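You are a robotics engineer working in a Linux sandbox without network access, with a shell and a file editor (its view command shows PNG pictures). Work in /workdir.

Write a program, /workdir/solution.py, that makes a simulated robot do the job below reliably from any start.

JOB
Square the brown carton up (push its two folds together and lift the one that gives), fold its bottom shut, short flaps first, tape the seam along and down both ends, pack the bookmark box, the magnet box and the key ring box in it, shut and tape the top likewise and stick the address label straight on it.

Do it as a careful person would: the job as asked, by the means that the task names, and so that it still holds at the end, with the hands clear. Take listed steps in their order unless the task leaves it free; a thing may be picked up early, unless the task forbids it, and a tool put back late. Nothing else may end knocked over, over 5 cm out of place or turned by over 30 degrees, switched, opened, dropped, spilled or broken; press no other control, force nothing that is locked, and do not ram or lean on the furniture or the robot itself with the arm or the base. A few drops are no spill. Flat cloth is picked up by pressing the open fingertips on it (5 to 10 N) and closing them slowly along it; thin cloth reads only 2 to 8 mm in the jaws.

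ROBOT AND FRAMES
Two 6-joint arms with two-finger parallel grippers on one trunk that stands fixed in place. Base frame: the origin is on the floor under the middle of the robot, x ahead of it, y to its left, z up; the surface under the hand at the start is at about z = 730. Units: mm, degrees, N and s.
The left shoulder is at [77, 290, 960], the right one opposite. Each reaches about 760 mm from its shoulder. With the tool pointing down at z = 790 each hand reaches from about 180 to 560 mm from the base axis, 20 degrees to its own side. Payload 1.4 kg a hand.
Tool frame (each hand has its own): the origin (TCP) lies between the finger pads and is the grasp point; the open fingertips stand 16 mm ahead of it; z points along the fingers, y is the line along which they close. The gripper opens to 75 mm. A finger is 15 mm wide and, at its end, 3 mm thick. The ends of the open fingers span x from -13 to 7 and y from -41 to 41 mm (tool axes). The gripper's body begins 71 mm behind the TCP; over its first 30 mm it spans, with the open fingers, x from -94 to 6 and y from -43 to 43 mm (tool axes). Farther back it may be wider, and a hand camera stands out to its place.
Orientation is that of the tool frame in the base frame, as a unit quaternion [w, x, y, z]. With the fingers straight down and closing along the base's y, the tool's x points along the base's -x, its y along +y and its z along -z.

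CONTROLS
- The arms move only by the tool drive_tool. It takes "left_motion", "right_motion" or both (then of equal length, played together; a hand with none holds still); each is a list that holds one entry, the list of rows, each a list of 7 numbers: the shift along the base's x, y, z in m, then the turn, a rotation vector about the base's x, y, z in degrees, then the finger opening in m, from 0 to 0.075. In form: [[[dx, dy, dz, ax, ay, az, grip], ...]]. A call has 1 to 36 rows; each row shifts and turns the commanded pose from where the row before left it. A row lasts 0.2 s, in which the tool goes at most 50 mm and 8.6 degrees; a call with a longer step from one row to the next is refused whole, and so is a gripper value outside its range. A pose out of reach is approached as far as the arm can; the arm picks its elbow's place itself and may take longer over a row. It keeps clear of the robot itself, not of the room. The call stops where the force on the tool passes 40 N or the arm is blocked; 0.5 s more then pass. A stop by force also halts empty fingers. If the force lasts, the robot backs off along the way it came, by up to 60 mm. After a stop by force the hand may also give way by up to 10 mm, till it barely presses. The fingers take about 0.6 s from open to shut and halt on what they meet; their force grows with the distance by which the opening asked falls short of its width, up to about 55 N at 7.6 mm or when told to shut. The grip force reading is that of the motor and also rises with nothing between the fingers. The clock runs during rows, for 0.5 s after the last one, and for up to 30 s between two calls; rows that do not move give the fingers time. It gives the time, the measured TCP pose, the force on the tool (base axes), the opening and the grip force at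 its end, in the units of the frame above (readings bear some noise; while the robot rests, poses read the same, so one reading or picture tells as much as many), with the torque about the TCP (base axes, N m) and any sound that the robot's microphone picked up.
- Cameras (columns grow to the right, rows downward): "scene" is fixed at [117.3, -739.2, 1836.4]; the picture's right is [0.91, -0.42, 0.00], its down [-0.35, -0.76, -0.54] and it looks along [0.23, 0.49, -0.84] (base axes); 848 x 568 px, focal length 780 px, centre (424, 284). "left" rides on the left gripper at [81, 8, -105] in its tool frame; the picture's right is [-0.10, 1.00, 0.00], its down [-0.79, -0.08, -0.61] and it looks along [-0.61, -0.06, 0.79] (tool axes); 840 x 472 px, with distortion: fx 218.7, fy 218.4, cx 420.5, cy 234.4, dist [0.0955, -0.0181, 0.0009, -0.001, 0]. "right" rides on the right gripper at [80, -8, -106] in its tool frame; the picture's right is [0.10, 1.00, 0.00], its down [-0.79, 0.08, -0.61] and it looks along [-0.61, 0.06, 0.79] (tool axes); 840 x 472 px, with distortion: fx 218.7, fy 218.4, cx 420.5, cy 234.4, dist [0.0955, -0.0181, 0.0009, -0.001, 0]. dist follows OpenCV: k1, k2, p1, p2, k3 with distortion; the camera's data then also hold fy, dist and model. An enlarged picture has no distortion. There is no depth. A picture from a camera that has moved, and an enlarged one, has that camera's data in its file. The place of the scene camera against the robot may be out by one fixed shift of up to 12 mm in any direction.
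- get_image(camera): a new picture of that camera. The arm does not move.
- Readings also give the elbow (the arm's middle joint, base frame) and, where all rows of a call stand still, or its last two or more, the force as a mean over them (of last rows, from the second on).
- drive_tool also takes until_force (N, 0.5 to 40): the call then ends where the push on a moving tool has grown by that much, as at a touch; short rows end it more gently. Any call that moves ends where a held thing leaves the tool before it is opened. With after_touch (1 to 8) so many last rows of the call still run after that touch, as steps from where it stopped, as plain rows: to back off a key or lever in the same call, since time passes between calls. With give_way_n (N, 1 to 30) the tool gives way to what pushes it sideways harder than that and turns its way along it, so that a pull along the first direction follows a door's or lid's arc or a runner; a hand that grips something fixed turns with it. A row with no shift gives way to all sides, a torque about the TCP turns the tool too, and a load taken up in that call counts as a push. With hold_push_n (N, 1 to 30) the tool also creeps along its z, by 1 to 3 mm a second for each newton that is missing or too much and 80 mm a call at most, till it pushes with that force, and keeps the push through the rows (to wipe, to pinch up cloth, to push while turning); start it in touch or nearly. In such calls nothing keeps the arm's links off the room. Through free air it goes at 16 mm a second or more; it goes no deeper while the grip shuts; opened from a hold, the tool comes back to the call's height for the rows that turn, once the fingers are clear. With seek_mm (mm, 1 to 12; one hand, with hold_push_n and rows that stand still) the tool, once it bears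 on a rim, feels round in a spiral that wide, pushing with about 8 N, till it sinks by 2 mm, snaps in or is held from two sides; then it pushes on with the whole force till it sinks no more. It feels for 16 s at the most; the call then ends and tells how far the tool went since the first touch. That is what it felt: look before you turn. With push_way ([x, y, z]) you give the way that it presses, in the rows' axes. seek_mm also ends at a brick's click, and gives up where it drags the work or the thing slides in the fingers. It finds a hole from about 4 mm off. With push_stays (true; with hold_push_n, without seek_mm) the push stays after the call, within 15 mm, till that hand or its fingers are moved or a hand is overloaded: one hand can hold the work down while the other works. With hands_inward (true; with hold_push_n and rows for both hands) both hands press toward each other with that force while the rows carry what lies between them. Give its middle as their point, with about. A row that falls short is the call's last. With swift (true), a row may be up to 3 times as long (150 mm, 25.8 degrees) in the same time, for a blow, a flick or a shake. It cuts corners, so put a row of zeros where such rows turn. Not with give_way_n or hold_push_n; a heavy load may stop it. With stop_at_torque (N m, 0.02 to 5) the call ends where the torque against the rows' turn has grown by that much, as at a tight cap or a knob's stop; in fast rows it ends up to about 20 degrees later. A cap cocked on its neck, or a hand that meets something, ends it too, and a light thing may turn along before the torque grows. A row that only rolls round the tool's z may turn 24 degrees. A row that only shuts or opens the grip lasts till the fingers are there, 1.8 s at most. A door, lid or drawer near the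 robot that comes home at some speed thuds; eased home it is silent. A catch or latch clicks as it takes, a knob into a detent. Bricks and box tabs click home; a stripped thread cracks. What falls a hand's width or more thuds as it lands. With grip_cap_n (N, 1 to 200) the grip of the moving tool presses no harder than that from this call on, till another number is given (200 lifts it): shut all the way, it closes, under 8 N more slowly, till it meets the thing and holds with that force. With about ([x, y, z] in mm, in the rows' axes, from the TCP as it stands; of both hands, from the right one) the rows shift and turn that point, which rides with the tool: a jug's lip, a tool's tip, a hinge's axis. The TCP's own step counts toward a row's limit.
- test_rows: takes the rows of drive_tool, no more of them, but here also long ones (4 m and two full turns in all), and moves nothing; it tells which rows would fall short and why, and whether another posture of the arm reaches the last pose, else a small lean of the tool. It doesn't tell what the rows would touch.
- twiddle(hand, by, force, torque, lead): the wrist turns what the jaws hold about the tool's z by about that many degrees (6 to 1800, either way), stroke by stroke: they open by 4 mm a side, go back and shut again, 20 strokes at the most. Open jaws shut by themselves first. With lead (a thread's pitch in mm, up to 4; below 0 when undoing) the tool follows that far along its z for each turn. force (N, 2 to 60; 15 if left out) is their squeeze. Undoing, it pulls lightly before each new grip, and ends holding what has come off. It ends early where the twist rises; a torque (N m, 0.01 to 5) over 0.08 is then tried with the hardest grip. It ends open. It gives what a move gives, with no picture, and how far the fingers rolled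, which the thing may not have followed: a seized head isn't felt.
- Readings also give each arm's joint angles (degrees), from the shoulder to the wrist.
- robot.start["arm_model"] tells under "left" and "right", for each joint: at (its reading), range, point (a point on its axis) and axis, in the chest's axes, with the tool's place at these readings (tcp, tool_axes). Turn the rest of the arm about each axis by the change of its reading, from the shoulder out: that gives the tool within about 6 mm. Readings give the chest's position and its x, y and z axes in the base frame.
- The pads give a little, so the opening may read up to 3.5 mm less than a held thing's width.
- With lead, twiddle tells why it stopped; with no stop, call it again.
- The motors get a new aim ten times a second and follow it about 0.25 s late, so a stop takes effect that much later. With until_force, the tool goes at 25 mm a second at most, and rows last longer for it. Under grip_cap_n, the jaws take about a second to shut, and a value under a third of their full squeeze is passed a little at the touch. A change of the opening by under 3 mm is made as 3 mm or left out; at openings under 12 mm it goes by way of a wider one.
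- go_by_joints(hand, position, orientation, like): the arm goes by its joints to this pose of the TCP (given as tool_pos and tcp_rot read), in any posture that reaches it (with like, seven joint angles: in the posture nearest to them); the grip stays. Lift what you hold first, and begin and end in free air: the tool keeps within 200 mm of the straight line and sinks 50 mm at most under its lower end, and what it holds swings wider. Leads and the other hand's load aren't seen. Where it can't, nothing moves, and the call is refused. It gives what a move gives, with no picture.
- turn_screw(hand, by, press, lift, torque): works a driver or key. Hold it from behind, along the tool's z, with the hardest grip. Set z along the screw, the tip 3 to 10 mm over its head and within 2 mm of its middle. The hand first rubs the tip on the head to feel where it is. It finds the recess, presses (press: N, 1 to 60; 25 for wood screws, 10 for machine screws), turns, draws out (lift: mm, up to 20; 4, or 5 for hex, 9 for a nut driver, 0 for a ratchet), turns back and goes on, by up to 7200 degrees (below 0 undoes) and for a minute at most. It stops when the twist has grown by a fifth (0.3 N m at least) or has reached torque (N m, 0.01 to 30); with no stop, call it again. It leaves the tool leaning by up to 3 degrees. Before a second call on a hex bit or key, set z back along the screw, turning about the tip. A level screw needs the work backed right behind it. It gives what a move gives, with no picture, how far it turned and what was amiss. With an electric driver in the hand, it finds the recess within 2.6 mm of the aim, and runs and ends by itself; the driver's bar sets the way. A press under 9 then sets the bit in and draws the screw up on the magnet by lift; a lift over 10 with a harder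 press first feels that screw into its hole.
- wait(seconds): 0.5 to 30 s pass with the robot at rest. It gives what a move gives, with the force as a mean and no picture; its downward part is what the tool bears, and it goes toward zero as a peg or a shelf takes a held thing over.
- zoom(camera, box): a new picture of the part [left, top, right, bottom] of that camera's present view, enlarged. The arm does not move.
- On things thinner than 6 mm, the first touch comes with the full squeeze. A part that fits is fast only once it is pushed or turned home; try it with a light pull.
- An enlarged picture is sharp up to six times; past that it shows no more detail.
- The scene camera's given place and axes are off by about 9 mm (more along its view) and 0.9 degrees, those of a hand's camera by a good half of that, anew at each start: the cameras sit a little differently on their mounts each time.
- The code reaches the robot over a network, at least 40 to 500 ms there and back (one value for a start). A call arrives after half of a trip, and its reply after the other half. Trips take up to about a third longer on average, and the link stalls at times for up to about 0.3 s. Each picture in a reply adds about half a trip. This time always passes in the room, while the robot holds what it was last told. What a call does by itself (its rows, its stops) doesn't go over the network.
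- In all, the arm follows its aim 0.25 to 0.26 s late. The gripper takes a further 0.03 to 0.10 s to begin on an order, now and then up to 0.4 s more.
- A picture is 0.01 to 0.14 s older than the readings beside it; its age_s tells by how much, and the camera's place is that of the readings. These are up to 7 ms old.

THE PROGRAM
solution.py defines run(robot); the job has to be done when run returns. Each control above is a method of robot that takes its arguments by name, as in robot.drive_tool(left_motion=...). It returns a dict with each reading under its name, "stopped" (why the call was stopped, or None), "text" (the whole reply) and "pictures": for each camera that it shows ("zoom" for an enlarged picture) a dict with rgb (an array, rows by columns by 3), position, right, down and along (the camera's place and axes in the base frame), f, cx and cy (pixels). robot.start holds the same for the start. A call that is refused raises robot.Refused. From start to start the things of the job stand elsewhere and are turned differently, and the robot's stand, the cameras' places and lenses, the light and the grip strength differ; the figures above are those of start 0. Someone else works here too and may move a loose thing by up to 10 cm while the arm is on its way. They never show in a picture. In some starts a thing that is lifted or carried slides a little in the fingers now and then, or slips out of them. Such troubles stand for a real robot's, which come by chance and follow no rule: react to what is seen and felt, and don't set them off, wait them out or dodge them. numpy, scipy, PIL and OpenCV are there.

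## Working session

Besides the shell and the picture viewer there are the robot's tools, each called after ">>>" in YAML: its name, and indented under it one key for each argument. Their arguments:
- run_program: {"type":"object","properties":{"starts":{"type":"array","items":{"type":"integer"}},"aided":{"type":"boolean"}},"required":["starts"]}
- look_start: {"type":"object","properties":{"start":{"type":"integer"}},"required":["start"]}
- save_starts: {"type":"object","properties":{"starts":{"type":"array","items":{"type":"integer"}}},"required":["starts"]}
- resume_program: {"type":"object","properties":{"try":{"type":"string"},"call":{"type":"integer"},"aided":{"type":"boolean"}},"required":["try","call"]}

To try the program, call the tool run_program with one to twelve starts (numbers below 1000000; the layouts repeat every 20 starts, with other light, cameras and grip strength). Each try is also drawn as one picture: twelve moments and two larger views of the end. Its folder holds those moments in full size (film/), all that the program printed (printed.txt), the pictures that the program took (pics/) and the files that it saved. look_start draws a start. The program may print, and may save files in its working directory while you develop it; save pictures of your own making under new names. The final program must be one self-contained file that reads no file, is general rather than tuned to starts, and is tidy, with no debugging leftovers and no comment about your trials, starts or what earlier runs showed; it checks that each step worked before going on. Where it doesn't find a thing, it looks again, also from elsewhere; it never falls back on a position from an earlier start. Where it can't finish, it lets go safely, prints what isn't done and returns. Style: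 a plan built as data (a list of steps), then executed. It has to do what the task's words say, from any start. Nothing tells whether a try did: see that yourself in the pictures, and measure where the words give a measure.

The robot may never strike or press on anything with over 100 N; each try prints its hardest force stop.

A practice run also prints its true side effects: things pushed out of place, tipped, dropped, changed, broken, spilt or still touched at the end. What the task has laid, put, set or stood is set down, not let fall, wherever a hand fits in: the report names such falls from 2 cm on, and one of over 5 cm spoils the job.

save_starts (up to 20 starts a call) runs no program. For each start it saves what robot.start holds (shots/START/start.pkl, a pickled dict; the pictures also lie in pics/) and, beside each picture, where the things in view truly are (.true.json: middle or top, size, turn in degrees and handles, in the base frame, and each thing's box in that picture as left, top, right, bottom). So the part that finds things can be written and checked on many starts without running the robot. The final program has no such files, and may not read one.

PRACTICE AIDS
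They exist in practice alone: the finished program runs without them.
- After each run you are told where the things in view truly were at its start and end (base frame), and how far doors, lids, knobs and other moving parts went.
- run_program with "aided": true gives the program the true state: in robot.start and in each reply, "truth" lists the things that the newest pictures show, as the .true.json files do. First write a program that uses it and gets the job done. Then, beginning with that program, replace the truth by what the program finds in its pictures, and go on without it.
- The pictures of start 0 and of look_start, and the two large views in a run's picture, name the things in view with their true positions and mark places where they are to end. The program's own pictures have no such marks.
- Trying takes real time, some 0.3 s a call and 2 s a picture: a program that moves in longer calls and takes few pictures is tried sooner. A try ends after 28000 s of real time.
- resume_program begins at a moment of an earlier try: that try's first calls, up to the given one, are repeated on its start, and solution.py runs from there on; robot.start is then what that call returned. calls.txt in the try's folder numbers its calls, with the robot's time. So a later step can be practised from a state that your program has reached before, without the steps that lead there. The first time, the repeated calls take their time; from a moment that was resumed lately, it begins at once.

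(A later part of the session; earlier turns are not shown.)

```bash
cd /workdir/fin; cat e_find.py; grep -n "class View" -A75 c_sight.py | head -130
```

```text
# ---------------------------------------------------------------- finding things in views

Fit = namedtuple("Fit", "thing match seen")
Fit.__doc__ = "A fitted thing, the share of its visible edges that the views bear out, and their length (mm)."


def edge_samples(thing, spacing=None):
    """For points along the thing's sharp edges: which edge each lies on, and how far along it."""
    edges = np.array(thing.edges())
    counts = np.maximum(1, np.round(np.linalg.norm(edges[:, 1] - edges[:, 0], axis=1) / (spacing or thing.spacing)))
    counts = counts.astype(int) * thing.sharp()
    return np.repeat(np.arange(len(edges)), counts), np.concatenate([(np.arange(n) + 0.5) / max(n, 1) for n in counts])


def edge_points(thing, samples):
    edges = np.array(thing.edges())[samples[0]] @ thing.rotation.T + thing.centre
    return edges[:, 0] + (edges[:, 1] - edges[:, 0]) * samples[1][:, None], unit(edges[:, 1] - edges[:, 0])


def hidden(eye, points, blocks):
    """Which points lie behind one of the blocks."""
    if not blocks:
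        return np.zeros(len(points), bool)
    solids = stacked(blocks)
    start = (eye - solids.centre)[:, None] @ solids.rotation
    way = unit(points - eye) @ solids.rotation + 1e-9
    half = np.maximum(solids.half - 1.5, 0.1)[:, None]
    a, b = (-half - start) / way, (half - start) / way
    entry, leave = np.minimum(a, b).max(-1), np.maximum(a, b).min(-1)
    return ((entry < leave) & (entry > 0) & (entry < np.linalg.norm(points - eye, axis=1) - 2.5)).any(0)


def in_picture(view, points, tangents):
    """Pixels of edge points, the edges' normals there, and pixels per mm along them."""
    pixels = view.pixels(points)
    along = view.pixels(points + tangents) - pixels + 1e-9
    return pixels, unit(along)[:, ::-1] * (1, -1), np.linalg.norm(along, axis=1)


def rough_fits(thing, views, others, spans, keep=4):
    """Tries all poses and shapes within the spans, coarsely. Gives the best few that differ."""
    def steps(name, step):
        return step * np.arange(-(spans.get(name, 0) // step), spans.get(name, 0) // step + 1)

    size = np.linalg.norm(np.reshape(thing.edges(), (-1, 3)), axis=1).max()
    shifts = np.array([(x, y, 0) for x in steps("x", 7) for y in steps("y", 7)], "f4")
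    names = [name for name in spans if name not in ("x", "y")]
    results = []
    for amounts in itertools.product(*(steps(name, min(6, 600 / size) if name == "yaw" else 6) for name in names)):
        shape = thing
        for name, amount in zip(names, amounts):
            shape = shape.varied(name, amount)
        points, tangents = edge_points(shape, edge_samples(shape, 1.6 * shape.spacing))
        screens, score = shape.screens(), np.zeros(len(shifts))
        for view in views:
            plain = ~hidden(view.centre, points, screens + (others if len(shifts) < 200 else []))
            normals = in_picture(view, points[plain], tangents[plain])[1]
            directions = np.round(np.degrees(np.arctan2(normals[:, 1], normals[:, 0])) / 22.5).astype(int) % 8
            moved = points[plain].astype("f4") + shifts[:, None]
            pixels = view.pixels(moved)
            shown = view.shows(moved, pixels)
            cell = np.where(shown[..., None], pixels / 2 + 0.5, 0).astype(int)
            score += ((view.edge_maps[directions, cell[..., 1], cell[..., 0]].astype("f4") - 0.4) * shown).sum(1)
        results += [(score[i], replace(shape, centre=shape.centre + shifts[i])) for i in np.argsort(-score)[:12]]
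    chosen, samples = [], edge_samples(thing, 4 * thing.spacing)
    for _, shape in sorted(results, key=lambda result: -result[0]):
        points = edge_points(shape, samples)[0]
        if all(np.linalg.norm(points - other, axis=1).max() > 17 for _, other in chosen):
            chosen.append((shape, points))
            if len(chosen) == keep:
                break
    return [shape for shape, _ in chosen]


def edge_offsets(view, pixels, normals, reach):
    """How far along its normal the best edge lies from each pixel, and how strong that is."""
    offsets = np.arange(-reach - 0.5, reach + 0.51, 0.5)
    grid = (pixels[:, None] + offsets[:, None] * normals[:, None]).astype("f4")
    sideways_ = (1.5 * normals[:, None, ::-1] * (1, -1)).astype("f4")
    slopes = (sum(cv2.remap(image, grid + k * sideways_, None, cv2.INTER_LINEAR) / 3 for k in (-1, 0, 1))
              for image in view.slopes)
    strength = edge_strength(*slopes, normals[:, None, :1], normals[:, None, 1:])
    peaks = (strength[:, 1:-1] >= strength[:, :-2]) & (strength[:, 1:-1] >= strength[:, 2:])
    strength = strength[:, 1:-1] * peaks
    pick = (strength * np.exp(-(offsets[1:-1] / reach) ** 2 / 2)).argmax(1)
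    return offsets[1:-1][pick], strength[np.arange(len(pick)), pick]


def refine(thing, views, others, names, reaches=(7, 6, 5, 4, 3, 3, 2.5, 2, 2)):
    """Draws the thing's edges onto those in the views, by varying the named values."""
    match = seen = 0
    for reach in reaches:
        samples = edge_samples(thing)
        points, tangents = edge_points(thing, samples)
        moved = [edge_points(thing.varied(name, 0.1), samples)[0] for name in names]
        screens, rows, found = thing.screens() + others, [], []
        for view in views:
            pixels, normals, scale = in_picture(view, points, tangents)
            use = view.shows(points, pixels) & (scale > 0.15) & ~hidden(view.centre, points, screens)
            if use.any():
                slopes = [((view.pixels(p[use]) - pixels[use]) * normals[use]).sum(1) / 0.1 for p in moved]
                rows.append(np.reshape(slopes, (len(names), use.sum())).T)
                found.append(edge_offsets(view, pixels[use], normals[use], reach))
        if not rows:
            return Fit(thing, 0, 0)
        rows, (offset, strength) = np.vstack(rows), np.hstack(found)
        change = np.zeros(len(names))
        for _ in range(4):
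            weight = strength ** 2 / (1 + ((offset - rows @ change) / (0.4 * reach)) ** 2)
            change = np.linalg.solve(rows.T @ (rows * weight[:, None]) + 0.05 * np.eye(len(names)), rows.T @ (weight * offset))
        for name, amount in zip(names, change):
            thing = thing.varied(name, amount)
        match, seen = float(np.mean(np.minimum(strength / 0.45, 1) ** 2)), len(offset) * thing.spacing
    return Fit(thing, match, seen)


def worth(fit):
    return (fit.match - 0.3) * fit.seen


def locate(thing, views, others, spans, free=()):
    """The best fit of a thing within the spans; the values named in free are only refined."""
    names = list(dict.fromkeys([*spans, *free]))
    fits = [refine(rough, views, others, names) for rough in rough_fits(thing, views, others, spans)]
    return max(fits, key=worth)


def colours_from_above(views, sheet):
    """Each view's colours on a level sheet, and where it looks down on that steeply enough."""
    points = sheet_points(sheet)
    for view in views:
        colours, valid = view.sample(view.colours(), points)
        valid &= unit(view.centre - points)[..., 2] > 0.5
        valid &= ~hidden(view.centre, points.reshape(-1, 3), ROBOT_BODY).reshape(valid.shape)
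        yield view, colours, valid


def table_tints(views):
    """For each camera: how it renders the colour of the table."""
    sheet, tints = from_above(TABLE_Z, 10, 520, 310, 150, -650), {}
    for hand in HANDS:
        colours = np.vstack([c[valid] for view, c, valid in colours_from_above(views, sheet) if view.hand == hand])
        tints[hand] = np.median(colours[colours[:, 0] > np.median(colours[:, 0])], 0)
    return tints


def coloured(hue):
    """A test for one colour, given as its difference from the table's."""
    def likeness(colours):
        return np.clip(2 - 2.5 * np.linalg.norm(colours[..., 1:] - hue, axis=-1) / norm(hue), 0, 1)
    return likeness


def white_on_dark(colours):
    return np.clip(colours[..., 0] + 0.6, -0.7, 0.7) * coloured(vec(-0.14, -0.26))(colours)


def spot(views, tints, z, likeness, shapes, yaws, near=None, step=3):
    """Where shapes (outline and weight, the later ones on top) best cover a colour, seen from above."""
    sheet = from_above(z, step, left=560)
    total = count = 0
    for view, colours, valid in colours_from_above(views, sheet):
        total, count = total + likeness(colours - tints[view.hand]) * valid, count + valid
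    image, points = (total / np.maximum(count, 1)).astype("f4"), sheet_points(sheet)
    allowed = True if near is None else np.linalg.norm(points[..., :2] - near[:2], axis=-1) < 170
    radius = int(max(np.linalg.norm(np.array(outline)[:, 0, :2], axis=1).max() for outline, _ in shapes) / step) + 2

    def answer(yaw):
        kernel = np.zeros((2 * radius + 1,) * 2, "f4")
        for outline, weight in shapes:
            corners = radius - (np.array(outline)[:, 0] @ rz(yaw).T)[:, 1::-1] / step
            cv2.fillPoly(kernel, [np.round(corners * 8).astype("i4")], weight, shift=3)
        cover = cv2.filter2D(image, -1, kernel / kernel[kernel > 0].sum(), borderType=cv2.BORDER_CONSTANT) * allowed
        return float(cover.max()), points.reshape(-1, 3)[cover.argmax()], yaw

    return max(map(answer, yaws), key=lambda result: result[0])


BOXES = {"bookmark box": ((160, 42, 24), vec(-0.34, -0.05)),
         "magnet box": ((110, 55, 32), vec(-0.06, 0.17)),
         "key ring box": ((85, 52, 28), vec(0.18, -0.37))}
TEAL = vec(-0.8, -0.25)
NEARBY = {"x": 7, "y": 7, "yaw": 6}


def find_box(name, views, tints, others, near=None, floor=TABLE_Z):
    size, hue = BOXES[name]
    shapes = [(rectangle(0, 0, size[0] / 2 + 12, size[1] / 2 + 12, 0), -0.5), (rectangle(0, 0, size[0] / 2, size[1] / 2, 0), 1)]
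    cover, place, yaw = spot(views, tints, floor + 0.7 * size[2], coloured(hue), shapes, range(-90, 90, 15), near)
    box = Box(at_height(place, floor + size[2] / 2), rz(yaw), size)
    return locate(box, views, others, {"x": 21, "y": 21, "yaw": 90}) if cover > 0.2 else Fit(box, 0, 0)


def find_gun(views, tints, others, near=None):
    shapes = [(circle(*GUN_HUB[:2], 50, 0), -1), (circle(*GUN_HUB[:2], 36, 0), 1), (rectangle(-88, -17, 64, 13, 0), 1)]
    cover, place, yaw = spot(views, tints, TABLE_Z + 50, coloured(TEAL), shapes, range(-180, 180, 5), near)
    gun = Gun(at_height(place, TABLE_Z + 29), rz(yaw))
    return locate(gun, views, others, {"x": 14, "y": 14, "yaw": 12}) if cover > 0.2 else Fit(gun, 0, 0)


def find_feeder(views, tints, others, near=None):
    shapes = [(rectangle(25, 0, 59, 60, 0), -1.5), (rectangle(0, 0, *LABEL_HALF, 0), 1)]
    cover, place, yaw = spot(views, tints, TABLE_Z + 75, white_on_dark, shapes, range(-80, 81, 5), near)
    feeder = Feeder(place, rz(yaw))
    return locate(feeder, views, others, NEARBY) if cover > 0.2 else Fit(feeder, 0, 0)


def find_leaflet(views, face):
    """Fits the leaflet's outline, starting from points on its face."""
    middle = np.median(face, 0)
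    normal = np.linalg.svd(face - face.mean(0), full_matrices=False)[2][2]
    rotation = rz(wrap(heading(normal), 0, 180))
    foot = middle - rotation @ ry(30)[:, 2] * (middle[2] - TABLE_Z) / cos_sin(30)[0]
    options = [Leaflet(foot + rotation @ (0, shift, 0), rotation) for shift in range(-140, 141, 8)]
    fits = [refine(leaflet, views, ROBOT_BODY, (), (4,)) for leaflet in options]
    return refine(max(fits, key=lambda fit: fit.match).thing, views, ROBOT_BODY, ("x", "y", "yaw"))


def find_table(views, others):
    rough = locate(Table(vec(220, 250, TABLE_Z), np.eye(3)), views[::2], others, {"x": 130, "y": 110})
    return refine(rough.thing, views, others, ("x", "y", "z", "yaw", "roll", "pitch"))


def find_carton(guesses, views, others):
    """Looks widely round the guesses, whatever the carton's shear and flaps may have become."""
    fits = []
    for guess in guesses:
        shapes = [guess] if guess.upright or guess.under > 45 else [guess.sheared(shear) for shear in (FLAT_SHEAR, 14, 30, 46, 62, 80)]
        fits += [locate(shape, views, others, {"x": 112, "y": 112, "yaw": 30}, ["shear"]) for shape in shapes]
    carton = max(fits, key=worth).thing
    if carton.upright:
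        for side in SIDES:
            carton = locate(carton.folded(**{side: 42}), views, others, {side: 60}).thing
        fits.append(locate(carton, views, others, {**NEARBY, "shear": 18}, SIDES))
    return max(fits, key=worth)


def find_flat_carton(views, others):
    carton = Carton(vec(400, -240, 0), ry(-90), FLAT_SHEAR).resting()
    return locate(carton, views, others, {"x": 170, "y": 190, "yaw": 50})
16:class View:
17-    """A hand camera's picture, with the arms as they stood."""
18-
19-    def __init__(self, rig, hand):
20-        picture = rig.robot.get_image(camera=hand)["pictures"][hand]
21-        self.hand, self.rgb = hand, picture["rgb"]
22-        self.focal, self.middle = vec(picture["f"], picture["fy"]), vec(picture["cx"], picture["cy"])
23-        self.distortion = vec(*picture["dist"])
24-        self.stance = {h: (rig[h].loaded_joints(), rig[h].gap()) for h in HANDS}
25-        self.place(rig)
26-
27-    def place(self, rig):
28-        """Works out where the camera was, and how far each of its rays gets before it meets an arm."""
29-        self.centre, self.rotation = rig[self.hand].model.camera(self.stance[self.hand][0])
30-        bulk = np.vstack([balls(h, rig[h].model.links(q + rig[h].model.error(q)), gap) for h, (q, gap) in self.stance.items()])
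31-        local, radius = (bulk[:, :3] - self.centre) @ self.rotation, bulk[:, 3]
32-        distance = np.linalg.norm(local, axis=1)
33-        keep = (distance > 2.6 * radius) & (distance > 60)
34-        local, radius, distance = local[keep], radius[keep] + 4, distance[keep]
35-        height, width = self.rgb.shape[:2]
36-        grid = np.stack(np.meshgrid(np.arange(2, width, 4), np.arange(2, height, 4)), -1)
37-        hit = self.rays(grid).astype("f4") @ unit(local).T.astype("f4") > np.sqrt(1 - (radius / distance) ** 2)
38-        order = np.argsort(distance)
39-        self.free_range = np.where(hit.any(-1), distance[order][hit[..., order].argmax(-1)], np.inf)
40-
41-    def colours(self):
42-        """Logarithms of brightness, of red over green and of green over blue."""
43-        red, green, blue = cv2.split(np.log(self.rgb.astype("f4") + 8))
44-        return cv2.merge([cv2.GaussianBlur(layer, (0, 0), blur)
45-                          for layer, blur in (((red + green + blue) / 3, 0.9), (red - green, 1.4), (green - blue, 1.4))])
46-
47-    @cached_property
48-    def slopes(self):
49-        layers = self.colours() * np.float32((1, 2.5, 1.5))
50-        return [cv2.Sobel(layers, -1, *order, scale=SLOPE_SCALE / 8).astype("i2") for order in ((1, 0), (0, 1))]
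51-
52-    @cached_property
53-    def edge_maps(self):
54-        """At half size, for each of eight directions: how much of an edge lies near each pixel."""
55-        spread = cv2.getStructuringElement(cv2.MORPH_ELLIPSE, (7, 7))
56-        slopes = [slope.astype("f4") for slope in self.slopes]
57-        maps = (cv2.dilate(edge_strength(*slopes, *cos_sin(22.5 * k)), spread) for k in range(8))
58-        return np.array([cv2.GaussianBlur(image, (0, 0), 2)[::2, ::2].astype("f2") for image in maps])
59-
60-    def rays(self, pixels):
61-        """Directions in the camera's own frame."""
62-        lens = np.array([[self.focal[0], 0, self.middle[0]], [0, self.focal[1], self.middle[1]], [0, 0, 1]])
63-        flat = cv2.undistortPointsIter(pixels.reshape(-1, 1, 2).astype("f4"), lens, self.distortion, None, None,
64-                                       (cv2.TERM_CRITERIA_COUNT, 20, 0)).reshape(pixels.shape)
65-        return unit(np.concatenate([flat, np.ones(pixels.shape[:-1] + (1,))], -1))
66-
67-    def pixels(self, points):
68-        local = (points - self.centre) @ self.rotation
69-        depth = np.maximum(local[..., 2], 1e-3)
70-        x, y = local[..., 0] / depth, local[..., 1] / depth
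71-        k1, k2, p1, p2, _ = self.distortion
72-        r2 = np.minimum(x * x + y * y, 4.5)
73-        gain = 1 + k1 * r2 + k2 * r2 * r2
74-        bent = (x * gain + 2 * p1 * x * y + p2 * (r2 + 2 * x * x), y * gain + p1 * (r2 + 2 * y * y) + 2 * p2 * x * y)
75-        return np.stack(bent, -1) * self.focal + self.middle
76-
77-    def shows(self, points, pixels=None):
78-        """Which points are in the picture, with no arm before them."""
79-        pixels = self.pixels(points) if pixels is None else pixels
80-        size = self.rgb.shape[1::-1]
81-        inside = ((pixels > 4) & (pixels < np.subtract(size, 5))).all(-1)
82-        cell = np.where(inside[..., None], pixels / 4, 0).astype(int)
83-        return inside & (self.free_range[cell[..., 1], cell[..., 0]] > np.linalg.norm(points - self.centre, axis=-1))
84-
85-    def sample(self, image, points):
86-        """An image of this view at a grid of points, and where that is valid."""
87-        pixels = self.pixels(points).astype("f4")
88-        values = cv2.remap(image, pixels[..., 0], pixels[..., 1], cv2.INTER_CUBIC, borderMode=cv2.BORDER_REPLICATE)
89-        return values, self.shows(points, pixels)
90-
91-
```

```bash
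cd /workdir/dev; cat > e3.py <<'EOF'
from ed import sub
# 1. stops slacken the idle hand
sub('b','''            if stop:
                return stop
        return None
''','''            if stop:
                for hand in set(HANDS) - set(tracks):
                    self[hand].sent = self[hand].read_pose()
                return stop
        return None

    def brace(self, hand):
        """A stop slackens the idle hand too: this takes its push or its load up again."""
        if any(self[hand].aim.push) or self[hand].cargo is not None:
            self.send({hand: [self[hand].aim]})
''')
sub('b','''        stop = self.send(tracks, **options)
        while stop and loose and "left the tool" in stop:
            done''','''        stop, idle = self.send(tracks, **options), set(HANDS) - set(tracks)
        while stop and loose and "left the tool" in stop:
            for hand in idle:
                self.brace(hand)
            done''')
sub('b','''            raise Trouble(stop.split(";")[0])
        return bool(stop)
''','''            raise Trouble(stop.split(";")[0])
        for hand in idle if stop else ():
            self.brace(hand)
        return bool(stop)
''')
# 3. the other arm
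sub('b','(*(wrist + 56 * motor), 38)','(*(wrist + 60 * motor), 40)')
sub('b','return min(self[hand].room(q, grip, own, solids), apart(own, other))','return min(self[hand].room(q, grip, own, solids), apart(own, other) - ARMS_APART)')
sub('b','0 if hand == order[-1] else 30)','0 if hand == order[-1] else 45)')
sub('b','''        if stop:
            raise Trouble(stop.split(";")[0])
        if arm.cargo is None and''','''        if stop:
            raise (Blocked if "the other arm" in stop else Trouble)(stop.split(";")[0])
        if arm.cargo is None and''')
sub('b','''REACH_PER_DEGREE =''','''ARMS_APART = 20  # what the robot itself wants between its arms, beyond their bulk
REACH_PER_DEGREE =''')
sub('f','''    def find(self, name, hand, free=(), spans=None):
        """Goes and looks at a thing, from more and more places until it is found."""
        views = []
''','''    def busy(self, hand):
        return hand in self.loads or self.rig[hand].cargo is not None or any(self.rig[hand].aim.push)

    def find(self, name, hand, free=(), spans=None, afresh=False):
        """Goes and looks at a thing, from more and more places until it is found."""
        views = []
        if not self.busy(OTHER[hand]):
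            self.park(OTHER[hand])
''')
sub('f','''            close = locate(self.things[name], views, self.screens(name), {**NEARBY, **(spans or {})}, free)
            if self.accept(name, close, doubt) or self.accept(name, self.search(name, views), doubt):
''','''            close = not afresh and locate(self.things[name], views, self.screens(name), {**NEARBY, **(spans or {})}, free)
            if (close and self.accept(name, close, doubt)) or self.accept(name, self.search(name, views), doubt):
''')
sub('f','def approach(self, name, goals, free=()):','def approach(self, name, goals, free=(), leeway=18):')
sub('f','''            if displacement(before, self.things[name]) < 18:
                self.rig.travel(goals)
        if displacement(before, self.things[name]) >= 18:''','''            if displacement(before, self.things[name]) < leeway:
                self.rig.travel(goals)
        if displacement(before, self.things[name]) >= leeway:''')
sub('z','''        job.park(LEFT)
        job.find(CARTON, RIGHT, SIDES if job.carton.upright else (), {"shear": 12})''','''        job.find(CARTON, RIGHT, afresh=True)''')
sub('z','tries - 0.25, bool(job.loads)','tries - 0.25, any(map(job.busy, HANDS))')
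# 2. prise
sub('h','''    if rig.move({RIGHT: lifter.moved(turn @ (0, 32, 0))}, speed=3, touch=5):
        lifter = rig[RIGHT].aim
        rig.move(*({RIGHT: lifter.moved(turn @ (swung(shear) + (-3, 10, 0)))} for shear in range(0, 36, 5)), speed=6)
        rig.move(*({RIGHT: lifter.moved(turn @ (swung(shear) + (-3, 5, 0)))} for shear in range(30, 9, -5)), speed=8)
''','''    for reach in (17, 25, 33):
        rig.move({RIGHT: lifter.moved(turn @ (0, reach, 0))}, speed=3, loose=True)
        lag = (rig[RIGHT].aim.point - rig[RIGHT].here().point) @ turn[:, 1]
        if lag > 5:
            break
    lifter = lifter.moved(turn @ (0, reach - lag, 0))
    rig.move(*({RIGHT: lifter.moved(turn @ (swung(shear) + (-3, 10, 0)))} for shear in range(0, 36, 5)), speed=6, loose=True)
    rig.move(*({RIGHT: lifter.moved(turn @ (swung(shear) + (-3, 5, 0)))} for shear in range(30, 9, -5)), speed=8, loose=True)
''')
# 4., 5. long flaps
sub('i','''    aim = tip_at(carton.on_flap("near", angle, 62, -72, lift) + 19 * carton.rotation[:, 0], carton.rotation @ leaning(-90, 40), 34.0)''',
 '''    aim = tip_at(carton.on_flap("near", angle, 66, -72, lift) + 22 * carton.rotation[:, 0], carton.rotation @ leaning(-90, 40), 40.0)''')
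s=open('/workdir/fin/i_fold.py').read()
i=s.index('def fold_far(job, place):')
s=s[:i]+'''def draw_by_far_flap(job, place):
    job.park(RIGHT)
    pinch_long(job, "far")
    way = between(job.carton, place, 5)
    job.rig.move(*({LEFT: long_pinch(stage, "far", job.carton.flap("far"))} for stage in way), speed=12, turn=4)
    job.carton = job.carton.placed(place.centre, place.yaw)


def bend_far(job, place):
    """Draws the carton to its place and bends the far flap over the short ones, until the right hand can take it over."""
    rig, peak = job.rig, far_peak(place)
    draw_by_far_flap(job, place)
    rig.travel({RIGHT: shorts_hold(job.carton, 125)})
    if not job.glance(CARTON, HANDS, ["shear", *SIDES]):
        raise Trouble("the carton has not come along")
    carton = job.carton
    rig.move({RIGHT: shorts_hold(carton, 40)})
    rig.settle(RIGHT)
    rig.move({RIGHT: shorts_hold(carton)}, speed=10)
    bend_long(job, place, "far", 10, 20, 30, 42)
    rig.move({RIGHT: shorts_hold(carton, 115)}, {LEFT: long_pinch(place, "far", 54)},
             {LEFT: long_pinch(place, "far", peak), RIGHT: far_press(carton, peak, 5).up(70)},
             {RIGHT: far_press(carton, peak, 5).up(10)}, loose=True)
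    rig.move({RIGHT: far_press(carton, peak, -2)}, speed=5, loose=True)
    leave_long(job, 26.0)
    job.carton = carton.folded(far=peak, left=88, right=88)


def catch_far(job):
    """Brings the right hand onto a far flap that has been bent before."""
    if taping_ease(job, job.carton, 2) <= 2:
        draw_by_far_flap(job, taping_place(job))
        leave_long(job, 30.0)
    job.park(LEFT)
    job.approach(CARTON, {RIGHT: far_press(job.carton, job.carton.flap("far"), 5).up(60)}, ["far", "near"])
    job.rig.settle(RIGHT)
    job.rig.move({RIGHT: far_press(job.carton, job.carton.flap("far"), 5).up(10)})


def press_far(job):
    rig, carton = job.rig, job.carton
    rig.move(*({RIGHT: far_press(carton, angle, 0)} for angle in np.linspace(carton.flap("far"), 90, 4)[1:3]),
             {RIGHT: far_press(carton, 90, 2).pushing(-8 * UP)}, speed=8)
    job.carton = carton.folded(far=90, left=90, right=90)
    if rig[RIGHT].here().point[2] > carton.at(0, 0, 62)[2]:
        raise Trouble("the far flap does not go down")


def bend_near(job):
    pinch_long(job, "near", leeway=35)
    bend_long(job, job.carton, "near", 10, 20, 30, 42, 54, 68, 54, 38)
    leave_long(job, 34.0)
    job.carton = job.carton.folded(near=30)


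def press_near(job):
    """Presses the near flap down. The left hand takes over both long flaps."""
    rig = job.rig
    first = max(36, job.carton.flap("near"))
    job.approach(CARTON, {LEFT: near_press(job.carton, first, 20).up(45)}, ["near"], leeway=35)
    carton = job.carton
    rig.move({LEFT: near_press(carton, first, 20).up(15)})
    rig.settle(LEFT)
    way = [near_press(carton, angle, 2, np.interp(angle, (36, 90), (0, 6))) for angle in np.linspace(first, 90, 5)]
    rig.move(*({LEFT: aim} for aim in way), speed=8, loose=True)
    for force in (9, 12):
        rig[LEFT].correct(0.9, UP)
        rig.move({LEFT: near_press(carton, 90, 4, force)}, speed=4, loose=True)
    job.carton = carton.folded(near=90)
    across, _, height = (rig[LEFT].here().point - rig[LEFT].aim.point) @ carton.rotation
    if abs(across) > 12 or height > 8:
        raise Trouble("the near flap does not go down")
    rig.move({RIGHT: rig[RIGHT].aim.up(3)}, {RIGHT: rig[RIGHT].aim.up(70)}, speed=12)


def fold_longs(job):
    """Folds both long flaps down where the carton can be taped, and keeps the left hand on them."""
    if job.carton.flap("far") > 40:
        catch_far(job)
    else:
        bend_far(job, taping_place(job))
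    press_far(job)
    if job.carton.flap("near") < 25:
        bend_near(job)
    press_near(job)
    job.rig.travel({RIGHT: shorts_hold(job.carton, 125).moved(job.carton.rotation @ (-20, -120, 0))})
    if not job.glance(CARTON, HANDS, ["shear", "far", "near"]) or min(job.carton.flap("far"), job.carton.flap("near")) < 78:
        raise Trouble("the long flaps are not held down")
    job.holding = True
'''
open('/workdir/fin/i_fold.py','w').write(s)
sub('i','''def pinch_long(job, side):
    rig = job.rig
    job.approach(CARTON, {LEFT: long_pinch(job.carton, side, job.carton.flap(side), 50.0).back(70)}, SIDES)''','''def pinch_long(job, side, leeway=18):
    rig = job.rig
    job.approach(CARTON, {LEFT: long_pinch(job.carton, side, job.carton.flap(side), 50.0).back(70)}, SIDES, leeway)''')
# 6.
sub('f','''    def sight_load(self, hand, cameras):''','''    def sight_load(self, hand, cameras, turns=("roll", "pitch", "turn")):''')
sub('f','("x", "y", "z", "roll", "pitch", "turn"))','("x", "y", "z", *turns))')
sub('l','job.sight_load(RIGHT, [RIGHT])','job.sight_load(RIGHT, [RIGHT], ("pitch", "turn"))')
sub('l','Berth(-32, 0, 1, -2)','Berth(-33, 0, 1, 0)')
sub('hook.py'.join(['/workdir/dev/','']),'def _sl(self, hand, cameras):','def _sl(self, hand, cameras, *more):')
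sub('/workdir/dev/hook.py','try: _sight(self, hand, cameras)','try: _sight(self, hand, cameras, *more)')
# 7.
sub('j','carton.at(50 + 60 * out, -15 + 45 * out, 55.7 + up), carton.rotation @ leaning(-135, 48, -30))','carton.at(56 + 55 * out, -15 + 45 * out, 55.7 + up), carton.rotation @ leaning(-120, 60))')
sub('j','''    moments += [{LEFT: aim} for aim in (near_press(carton, 90, 5), anchor(carton, 37, 1), anchor(carton), anchor(carton, 70))]
''','''    moments += [{LEFT: aim} for aim in (near_press(carton, 90, 5), anchor(carton, 37, 1), anchor(carton, 70))]
    moments.append({LEFT: anchor(carton), RIGHT: roller_aim(held, carton, DOWN_THE_END[1]), "cargo": {RIGHT: held}})
''')
EOF
python3 e3.py && ./bld tries=3 && ls /workdir/runs | tail -5; head -30 off.py; (time V=1 python3 dry3.py 1 22 2 3 7 9 12 ) 2>&1 | cut -c1-400
```

```text
085_start7
086_start2
086_start4
086_start6
086_start7
"""offline access to the final modules and to recorded runs"""
import sys,os,glob,types,json,pickle
os.makedirs('/tmp/off',exist_ok=True); os.chdir('/tmp/off')
_src=''.join(open(f).read() for f in sorted(glob.glob('/workdir/fin/[a-z]_*.py')))+open('/workdir/dev/hook.py').read()
mod=types.ModuleType('solution'); sys.modules['solution']=mod; exec(compile(_src,'/tmp/off/solution.py','exec'),mod.__dict__); open('/tmp/off/solution.py','w').write(_src)
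globals().update({k:v for k,v in mod.__dict__.items() if not k.startswith('__')})
mod.Fixed=namedtuple('Fixed','solids'); mod.SPY[:]=[None]; mod._log=sys.stdout
def rundir(r): return sorted(glob.glob(f'/workdir/runs/{r}' if '_' in r else f'/workdir/runs/{r}*'))[0] if r else sorted(glob.glob('/workdir/runs/*'),key=os.path.getmtime)[-1]
def obj(r,name): return undump(open(glob.glob(f'{rundir(r)}/{name}*')[0],'rb').read())
def metas(r):
    f=open(rundir(r)+'/views.pkl','rb'); o=[]
    while True:
        try: o.append(pickle.load(f))
        except EOFError: return o
def views_of(r,rig=None,pick=None):
    fs=[f for f in sorted(glob.glob(rundir(r)+'/pics/*.png'),key=lambda f:int(os.path.basename(f).split('_')[0])) if not os.path.basename(f).startswith('000')]
    M=metas(r); o=[]; fs=fs[len(fs)-M[-1]['number']:] if len(fs)>M[-1]['number'] and False else fs
    for k,m in enumerate(M):
        if pick is not None and k not in pick and k-len(M) not in pick: continue
        v=View.__new__(View); v.__dict__.update(m); v.file=fs[m['number']-1]; assert v.hand in v.file,(v.file,v.hand); v.rgb=cv2.imread(v.file)[...,::-1].copy()
        if rig: v.place(rig)
        o.append(v)
    return o
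def save(im,n='a'): cv2.imwrite(f'/workdir/w/{n}.png',np.ascontiguousarray(im[...,::-1]))
def tile(ims,cols):
    ims=list(ims)+[np.zeros_like(ims[0])]*(-len(ims)%cols); return np.vstack([np.hstack(ims[i:i+cols]) for i in range(0,len(ims),cols)])
def true_things(s):
    T={}
    for f in glob.glob(f'/workdir/shots/{s%20}/pics/*.true.json'):
        for t in json.load(open(f))['things']: T[t['name']]=t
2 FAIL 13 Trouble('the bookmark box is not in the carton') pack:2795 239c 54p 6s lttgr:41@440,-620,35 mttg:45 stcu:20 stcu:20 ftsf:45@380,-80,0 ttc:25@425,-100,46 ttco:16@400,-50,78 stcu:20 stcu:20
3 FAIL 13 Trouble('the bookmark box is not in the carton') pack:2795 260c 60p 12s lttgr:41@340,-620,35 mttg:64 otc:16@404,-230,0 stc:35 stc:78 stcu:19 stcu:19 ftsf:29@380,-80,0 ttc:20@410,-80,46 ttco:15@430,-50,72 stcu:20 stcu:20
7 FAIL 13 Trouble('the bookmark box is not in the carton') pack:2795 239c 54p 7s lttgr:5@460,-600,35 mttg:20 stcu:20 stcu:20 ftsf:36@380,-80,0 ttc:17@410,-100,46 ttco:16@400,-50,78 stcu:20 stcu:20
9 FAIL 13 Trouble('the bookmark box is not in the carton') pack:2795 260c 60p 14s lttgr:40@320,-620,35 mttg:62 otc:10@396,-210,4(4s) stc:58 stc:77 stcu:16 stcu:16 ftsf:39@380,-80,0 ttc:17@395,-100,41 ttco:15@370,-10,84 stcu:20 stcu:20
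12 FAIL 13 Trouble('the bookmark box is not in the carton') pack:2795 248c 58p 19s lttgr:28@440,-620,35 mttg:36 otc:18@460,-170,-4(12s) stc:59 stc:81 stcu:18 stcu:18 ftsf:38@380,-80,0 ttc:23@425,-100,46 ttco:15@415,-30,84 stcu:20 stcu:20

real	0m58.928s
user	0m58.251s
sys	0m0.136s
```

```bash
cd /workdir/dev; python3 - <<'EOF'
from ed import sub
sub('l','''    return bool((np.abs((box.centre - carton.centre) @ carton.rotation) < (75, 105, 35)).all())''','''    across, along, height = (box.centre - carton.centre) @ carton.rotation
    return abs(across) < 75 and abs(along) < 105 and height < 35''')
EOF
./bld tries=3; (time V=1 python3 dry3.py 13 22 2 3 7 9 12 ) 2>&1 | cut -c1-400
```

```text
2 ok 231c 52p 5s ftsf:45@380,-80,0 ttc:23@425,-100,46 ftl:16@400,-175,46 stc:51 stc:111 mttg:45
3 ok 222c 48p 3s ftsf:30@380,-80,0 ttc:20@410,-80,46 mttg:64
7 ok 222c 48p 3s ftsf:45@380,-80,0 ttc:26@425,-100,46 mttg:20
9 ok 231c 52p 4s ftsf:40@380,-80,0 ttc:18@395,-120,41 ftl:14@395,-170,53 stc:43 stc:110 mttg:62
12 ok 222c 48p 3s ftsf:38@380,-80,0 ttc:24@425,-100,46 mttg:36

real	0m20.000s
user	0m19.894s
sys	0m0.051s
```

>>> run_program:
  starts: [2,4,6,7,12]
  aided: true

```text
start 2: the program ran to its end; ended at 652 s after 355 calls; force stops 0; side effects: none; picture: runs/087_start2/film.png
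truly, at the start (base frame, mm): brown carton middle [471.0, -127.0, 732.0], turned -101.0 degrees; bookmark box middle [405.0, 201.0, 742.0], turned -27.0 degrees; brown carton inside top [427.0, -119.0, 813.0], turned -101.0 degrees; magnet box middle [498.0, 89.0, 746.0], turned 7.0 degrees; key ring box middle [310.0, 8.0, 744.0], turned -177.0 degrees; address label middle [671.0, 44.0, 805.0], turned -61.0 degrees; chipboard gift tag middle [340.0, 590.0, 761.0], turned -7.0 degrees; kitchen scale tare button middle [365.0, 674.0, 779.0], slid to -0.0 (shut 0.0, open 2.0); chipboard gift tag middle [170.0, 590.0, 761.0], turned 6.0 degrees; brown carton front bottom flap middle [381.0, -110.0, 732.0], turned to 0.0 degrees (shut 90.0, open 0.0); brown carton left bottom flap middle [391.0, -81.0, 738.0], turned to 0.0 degrees (shut 90.0, open 0.0); brown carton back bottom flap middle [351.0, -267.0, 741.0], turned to 0.0 degrees (shut 90.0, open 0.0); brown carton left wall middle [476.0, -98.0, 738.0], turned to 2.0 degrees (shut 90.0, open 0.0); brown carton right bottom flap middle [350.0, -298.0, 735.0], turned to -0.0 degrees (shut 90.0, open 0.0); kitchen scale middle [310.0, 760.0, 769.0], turned 0.0 degrees; brown carton back wall middle [441.0, -284.0, 741.0], turned to 178.0 degrees (shut 90.0, open 0.0)
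truly, at the end (base frame, mm): brown carton middle [314.0, -169.0, 861.0], turned -58.0 degrees; bookmark box middle [405.0, 201.0, 742.0], turned -27.0 degrees; brown carton inside top [383.0, -125.0, 906.0], turned -58.0 degrees; magnet box middle [564.0, 222.0, 746.0], turned 0.0 degrees; key ring box middle [280.0, 315.0, 774.0], turned -180.0 degrees; address label middle [671.0, 44.0, 805.0], turned -61.0 degrees; chipboard gift tag middle [170.0, 590.0, 761.0], turned 6.0 degrees; chipboard gift tag middle [340.0, 590.0, 761.0], turned -7.0 degrees; kitchen scale tare button middle [365.0, 674.0, 779.0], slid to -0.0 (shut 0.0, open 2.0); brown carton front bottom flap middle [338.0, -154.0, 942.0], turned to 43.5 degrees (shut 90.0, open 0.0); kitchen scale middle [310.0, 760.0, 769.0], turned 0.0 degrees; teal tape gun middle [454.0, -615.0, 759.0], turned 36.0 degrees; brown carton right bottom flap middle [425.0, -187.0, 909.0], turned to 88.8 degrees (shut 90.0, open 0.0); brown carton right wall middle [445.0, -222.0, 861.0], turned to 87.6 degrees (shut 90.0, open 0.0); brown carton front top flap middle [315.0, -169.0, 770.0], turned to 1.6 degrees (shut 90.0, open 0.0)
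truly, parts that move: kitchen scale tare button slides from 0 (shut) to 2 (open) mm: -0 at the start, -0 to -0 on the way, -0 at the end; brown carton front bottom flap turns from 90 (shut) to 0 (open) degrees: 0 at the start, -0.1 to 76.8 on the way, 43.5 at the end; brown carton left bottom flap turns from 90 (shut) to 0 (open) degrees: 0 at the start, 0 to 132 on the way, 88.6 at the end; brown carton back bottom flap turns from 90 (shut) to 0 (open) degrees: 0 at the start, -10.7 to 90.3 on the way, 53.2 at the end; brown carton left wall turns from 90 (shut) to 0 (open) degrees: 2 at the start, 2 to 126.6 on the way, 87.6 at the end; brown carton right bottom flap turns from 90 (shut) to 0 (open) degrees: -0 at the start, -0.7 to 133.6 on the way, 88.8 at the end; brown carton back wall turns from 90 (shut) to 0 (open) degrees: 178 at the start, 53.4 to 178 on the way, 92.4 at the end; brown carton right wall turns from 90 (shut) to 0 (open) degrees: 2 at the start, 2 to 126.6 on the way, 87.6 at the end

start 4: the program ran to its end; ended at 1031 s after 531 calls; force stops 0; side effects: none; picture: runs/087_start4/film.png
truly, at the start (base frame, mm): brown carton middle [379.0, -208.0, 732.0], turned -102.0 degrees; bookmark box middle [258.0, 106.0, 742.0], turned -116.0 degrees; brown carton inside top [336.0, -199.0, 813.0], turned -102.0 degrees; magnet box middle [443.0, 44.0, 746.0], turned 67.0 degrees; key ring box middle [224.0, -41.0, 744.0], turned 67.0 degrees; address label middle [553.0, 64.0, 805.0], turned -77.0 degrees; brown carton left bottom flap middle [300.0, -161.0, 738.0], turned to 0.0 degrees (shut 90.0, open 0.0); brown carton left wall middle [386.0, -179.0, 738.0], turned to 2.0 degrees (shut 90.0, open 0.0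); brown carton front bottom flap middle [290.0, -189.0, 732.0], turned to 0.0 degrees (shut 90.0, open 0.0); chipboard gift tag middle [240.0, 540.0, 761.0], turned -7.0 degrees; kitchen scale tare button middle [265.0, 624.0, 779.0], slid to -0.0 (shut 0.0, open 2.0); brown carton back bottom flap middle [256.0, -345.0, 741.0], turned to 0.0 degrees (shut 90.0, open 0.0); brown carton back wall middle [345.0, -365.0, 741.0], turned to 178.0 degrees (shut 90.0, open 0.0); brown carton left top flap middle [471.0, -197.0, 738.0], turned to 0.0 degrees (shut 90.0, open 0.0); brown carton front top flap middle [468.0, -228.0, 732.0], turned to 0.0 degrees (shut 90.0, open 0.0); brown carton right bottom flap middle [254.0, -376.0, 735.0], turned to -0.0 degrees (shut 90.0, open 0.0)
truly, at the end (base frame, mm): brown carton middle [415.0, -92.0, 732.0], turned -101.0 degrees; bookmark box middle [283.0, 170.0, 742.0], turned 179.0 degrees; brown carton inside top [372.0, -84.0, 813.0], turned -101.0 degrees; magnet box middle [450.0, 170.0, 746.0], turned -150.0 degrees; key ring box middle [224.0, 265.0, 774.0], turned 0.0 degrees; address label middle [553.0, 65.0, 805.0], turned -77.0 degrees; chipboard gift tag middle [240.0, 540.0, 761.0], turned -7.0 degrees; teal tape gun middle [344.0, -659.0, 759.0], turned 35.0 degrees; brown carton right bottom flap middle [293.0, -262.0, 735.0], turned to -0.1 degrees (shut 90.0, open 0.0); brown carton back bottom flap middle [295.0, -232.0, 741.0], turned to 0.4 degrees (shut 90.0, open 0.0); brown carton right wall middle [379.0, -279.0, 735.0], turned to 2.0 degrees (shut 90.0, open 0.0); brown carton back wall middle [385.0, -249.0, 741.0], turned to 178.0 degrees (shut 90.0, open 0.0)
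truly, parts that move: brown carton left bottom flap turns from 90 (shut) to 0 (open) degrees: 0 at the start, 0 to 0.9 on the way, 0.3 at the end; brown carton left wall turns from 90 (shut) to 0 (open) degrees: 2 at the start, 2 to 3 on the way, 2 at the end; brown carton front bottom flap turns from 90 (shut) to 0 (open) degrees: 0 at the start, -0.6 to 0.1 on the way, 0 at the end; kitchen scale tare button slides from 0 (shut) to 2 (open) mm: -0 at the start, -0 to -0 on the way, -0 at the end; brown carton back bottom flap turns from 90 (shut) to 0 (open) degrees: 0 at the start, 0 to 1.1 on the way, 0.4 at the end; brown carton back wall turns from 90 (shut) to 0 (open) degrees: 178 at the start, 177 to 178 on the way, 178 at the end; brown carton left top flap turns from 90 (shut) to 0 (open) degrees: 0 at the start, -1.3 to 0.8 on the way, -1.3 at the end; brown carton front top flap turns from 90 (shut) to 0 (open) degrees: 0 at the start, 0 to 1.3 on the way, 0.7 at the end

start 6: the program ran to its end; ended at 680 s after 346 calls; force stops 0; side effects: none; picture: runs/087_start6/film.png
truly, at the start (base frame, mm): brown carton middle [291.0, -191.0, 732.0], turned -95.0 degrees; bookmark box middle [311.0, 157.0, 742.0], turned -92.0 degrees; brown carton inside top [246.0, -187.0, 813.0], turned -95.0 degrees; magnet box middle [414.0, 61.0, 746.0], turned -60.0 degrees; key ring box middle [244.0, 4.0, 744.0], turned 1.0 degrees; address label middle [529.0, 66.0, 805.0], turned -96.0 degrees; chipboard gift tag middle [240.0, 590.0, 761.0], turned -7.0 degrees; brown carton left wall middle [294.0, -161.0, 738.0], turned to 2.0 degrees (shut 90.0, open 0.0); brown carton left bottom flap middle [207.0, -153.0, 738.0], turned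 to 0.0 degrees (shut 90.0, open 0.0); brown carton left top flap middle [381.0, -169.0, 738.0], turned to 0.0 degrees (shut 90.0, open 0.0); brown carton front bottom flap middle [200.0, -183.0, 732.0], turned to 0.0 degrees (shut 90.0, open 0.0); brown carton front top flap middle [382.0, -200.0, 732.0], turned to 0.0 degrees (shut 90.0, open 0.0); brown carton back wall middle [276.0, -350.0, 741.0], turned to 178.0 degrees (shut 90.0, open 0.0); brown carton back bottom flap middle [185.0, -342.0, 741.0], turned to 0.0 degrees (shut 90.0, open 0.0); brown carton back top flap middle [367.0, -359.0, 741.0], turned to 0.0 degrees (shut 90.0, open 0.0); kitchen scale middle [210.0, 760.0, 769.0], turned 0.0 degrees
truly, at the end (base frame, mm): brown carton middle [300.0, -89.0, 861.0], turned -47.0 degrees; bookmark box middle [272.0, 220.0, 742.0], turned 0.0 degrees; brown carton inside top [360.0, -34.0, 906.0], turned -47.0 degrees; magnet box middle [438.0, 216.0, 746.0], turned 0.0 degrees; key ring box middle [229.0, 315.0, 774.0], turned -1.0 degrees; address label middle [529.0, 66.0, 805.0], turned -96.0 degrees; teal tape gun middle [429.0, -617.0, 759.0], turned 35.0 degrees; brown carton front bottom flap middle [299.0, -90.0, 953.0], turned to -0.9 degrees (shut 90.0, open 0.0); brown carton right bottom flap middle [455.0, -163.0, 949.0], turned to 1.1 degrees (shut 90.0, open 0.0)
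truly, parts that move: brown carton left wall turns from 90 (shut) to 0 (open) degrees: 2 at the start, 2 to 128.2 on the way, 52.1 at the end; brown carton left bottom flap turns from 90 (shut) to 0 (open) degrees: 0 at the start, 0 to 12.5 on the way, 1.4 at the end; brown carton left top flap turns from 90 (shut) to 0 (open) degrees: 0 at the start, 0 to 1.2 on the way, 0.2 at the end; brown carton front bottom flap turns from 90 (shut) to 0 (open) degrees: 0 at the start, -6.7 to 0.4 on the way, -0.9 at the end; brown carton front top flap turns from 90 (shut) to 0 (open) degrees: 0 at the start, 0 to 1.7 on the way, 1.4 at the end; brown carton back wall turns from 90 (shut) to 0 (open) degrees: 178 at the start, 51.8 to 178 on the way, 127.9 at the end; brown carton back bottom flap turns from 90 (shut) to 0 (open) degrees: 0 at the start, -7.2 to 4.6 on the way, -1.4 at the end; brown carton back top flap turns from 90 (shut) to 0 (open) degrees: 0 at the start, 0 to 0.9 on the way, 0.9 at the end

start 7: the program ran to its end; ended at 549 s after 288 calls; force stops 0; side effects: none; picture: runs/087_start7/film.png
truly, at the start (base frame, mm): brown carton middle [443.0, -89.0, 732.0], turned -87.0 degrees; bookmark box middle [459.0, 279.0, 742.0], turned 51.0 degrees; brown carton inside top [399.0, -92.0, 813.0], turned -87.0 degrees; magnet box middle [523.0, 127.0, 746.0], turned 24.0 degrees; key ring box middle [373.0, 126.0, 744.0], turned -145.0 degrees; address label middle [695.0, 114.0, 805.0], turned -94.0 degrees; brown carton left bottom flap middle [354.0, -64.0, 738.0], turned to 0.0 degrees (shut 90.0, open 0.0); brown carton front bottom flap middle [352.0, -94.0, 732.0], turned to 0.0 degrees (shut 90.0, open 0.0);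 brown carton left wall middle [441.0, -59.0, 738.0], turned to 2.0 degrees (shut 90.0, open 0.0); brown carton back bottom flap middle [361.0, -254.0, 741.0], turned to 0.0 degrees (shut 90.0, open 0.0); brown carton right bottom flap middle [367.0, -284.0, 735.0], turned to -0.0 degrees (shut 90.0, open 0.0); brown carton back wall middle [452.0, -249.0, 741.0], turned to 178.0 degrees (shut 90.0, open 0.0); brown carton left top flap middle [529.0, -54.0, 738.0], turned to 0.0 degrees (shut 90.0, open 0.0); brown carton front top flap middle [534.0, -84.0, 732.0], turned to 0.0 degrees (shut 90.0, open 0.0); brown carton right wall middle [454.0, -279.0, 735.0], turned to 2.0 degrees (shut 90.0, open 0.0); chipboard gift tag middle [170.0, 690.0, 761.0], turned 6.0 degrees
truly, at the end (base frame, mm): brown carton middle [325.0, -150.0, 861.0], turned -55.0 degrees; bookmark box middle [459.0, 279.0, 742.0], turned 51.0 degrees; brown carton inside top [391.0, -103.0, 906.0], turned -55.0 degrees; magnet box middle [294.0, 305.0, 746.0], turned 1.0 degrees; key ring box middle [592.0, 318.0, 744.0], turned -180.0 degrees; address label middle [695.0, 114.0, 805.0], turned -94.0 degrees; chipboard gift tag middle [170.0, 690.0, 761.0], turned 6.0 degrees; chipboard gift tag middle [340.0, 690.0, 761.0], turned -7.0 degrees; brown carton front bottom flap middle [346.0, -135.0, 943.0], turned to 40.1 degrees (shut 90.0, open 0.0); teal tape gun middle [470.0, -597.0, 759.0], turned 36.0 degrees; brown carton right bottom flap middle [435.0, -162.0, 909.0], turned to 88.7 degrees (shut 90.0, open 0.0); brown carton right wall middle [458.0, -196.0, 861.0], turned to 88.0 degrees (shut 90.0, open 0.0)
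truly, parts that move: brown carton left bottom flap turns from 90 (shut) to 0 (open) degrees: 0 at the start, 0 to 130.9 on the way, 88.4 at the end; brown carton front bottom flap turns from 90 (shut) to 0 (open) degrees: 0 at the start, -1 to 74.9 on the way, 40.1 at the end; brown carton left wall turns from 90 (shut) to 0 (open) degrees: 2 at the start, 2 to 120.3 on the way, 88 at the end; brown carton back bottom flap turns from 90 (shut) to 0 (open) degrees: 0 at the start, -11.6 to 90.3 on the way, 53.1 at the end; brown carton right bottom flap turns from 90 (shut) to 0 (open) degrees: -0 at the start, -1.9 to 133.1 on the way, 88.7 at the end; brown carton back wall turns from 90 (shut) to 0 (open) degrees: 178 at the start, 59.7 to 178 on the way, 92 at the end; brown carton left top flap turns from 90 (shut) to 0 (open) degrees: 0 at the start, 0 to 0 on the way, 0 at the end; brown carton front top flap turns from 90 (shut) to 0 (open) degrees: 0 at the start, -0.7 to 1.8 on the way, 1.8 at the end

start 12: the program ran to its end; ended at 765 s after 409 calls; force stops 0; side effects: none; picture: runs/087_start12/film.png
truly, at the start (base frame, mm): brown carton middle [460.0, -220.0, 732.0], turned -90.0 degrees; bookmark box middle [357.0, 6.0, 742.0], turned -96.0 degrees; brown carton inside top [415.0, -220.0, 813.0], turned -90.0 degrees; magnet box middle [558.0, -1.0, 746.0], turned 129.0 degrees; key ring box middle [564.0, 141.0, 744.0], turned -3.0 degrees; address label middle [708.0, 17.0, 805.0], turned -120.0 degrees; brown carton left bottom flap middle [372.0, -190.0, 738.0], turned to 0.0 degrees (shut 90.0, open 0.0); brown carton front bottom flap middle [368.0, -220.0, 732.0], turned to 0.0 degrees (shut 90.0,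 open 0.0); brown carton back bottom flap middle [368.0, -380.0, 741.0], turned to 0.0 degrees (shut 90.0, open 0.0); brown carton left wall middle [460.0, -190.0, 738.0], turned to 2.0 degrees (shut 90.0, open 0.0); chipboard gift tag middle [220.0, 540.0, 761.0], turned 6.0 degrees; brown carton right bottom flap middle [372.0, -410.0, 735.0], turned to -0.0 degrees (shut 90.0, open 0.0); chipboard gift tag middle [390.0, 540.0, 761.0], turned -7.0 degrees; brown carton back wall middle [459.0, -380.0, 741.0], turned to 178.0 degrees (shut 90.0, open 0.0); brown carton right wall middle [459.0, -410.0, 735.0], turned to 2.0 degrees (shut 90.0, open 0.0); brown carton left top flap middle [547.0, -190.0, 738.0], turned to 0.0 degrees (shut 90.0, open 0.0)
truly, at the end (base frame, mm): brown carton middle [344.0, -157.0, 861.0], turned -48.0 degrees; address label middle [708.0, 17.0, 805.0], turned -120.0 degrees; brown carton front bottom flap middle [344.0, -157.0, 953.0], turned to -0.4 degrees (shut 90.0, open 0.0); teal tape gun middle [424.0, -621.0, 759.0], turned 35.0 degrees; brown carton right bottom flap middle [458.0, -159.0, 923.0], turned to 68.8 degrees (shut 90.0, open 0.0)
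truly, parts that move: brown carton left bottom flap turns from 90 (shut) to 0 (open) degrees: 0 at the start, -0.6 to 132 on the way, 68.1 at the end; brown carton front bottom flap turns from 90 (shut) to 0 (open) degrees: 0 at the start, -6.5 to 14.2 on the way, -0.4 at the end; brown carton back bottom flap turns from 90 (shut) to 0 (open) degrees: 0 at the start, -10.8 to 1.2 on the way, -1.5 at the end; brown carton left wall turns from 90 (shut) to 0 (open) degrees: 2 at the start, 2 to 120 on the way, 87.3 at the end; brown carton right bottom flap turns from 90 (shut) to 0 (open) degrees: -0 at the start, -1.6 to 133.1 on the way, 68.8 at the end; brown carton back wall turns from 90 (shut) to 0 (open) degrees: 178 at the start, 60 to 178 on the way, 92.7 at the end; brown carton right wall turns from 90 (shut) to 0 (open) degrees: 2 at the start, 2 to 120 on the way, 87.3 at the end; brown carton left top flap turns from 90 (shut) to 0 (open) degrees: 0 at the start, -1.4 to 0.1 on the way, -1.3 at the end
```

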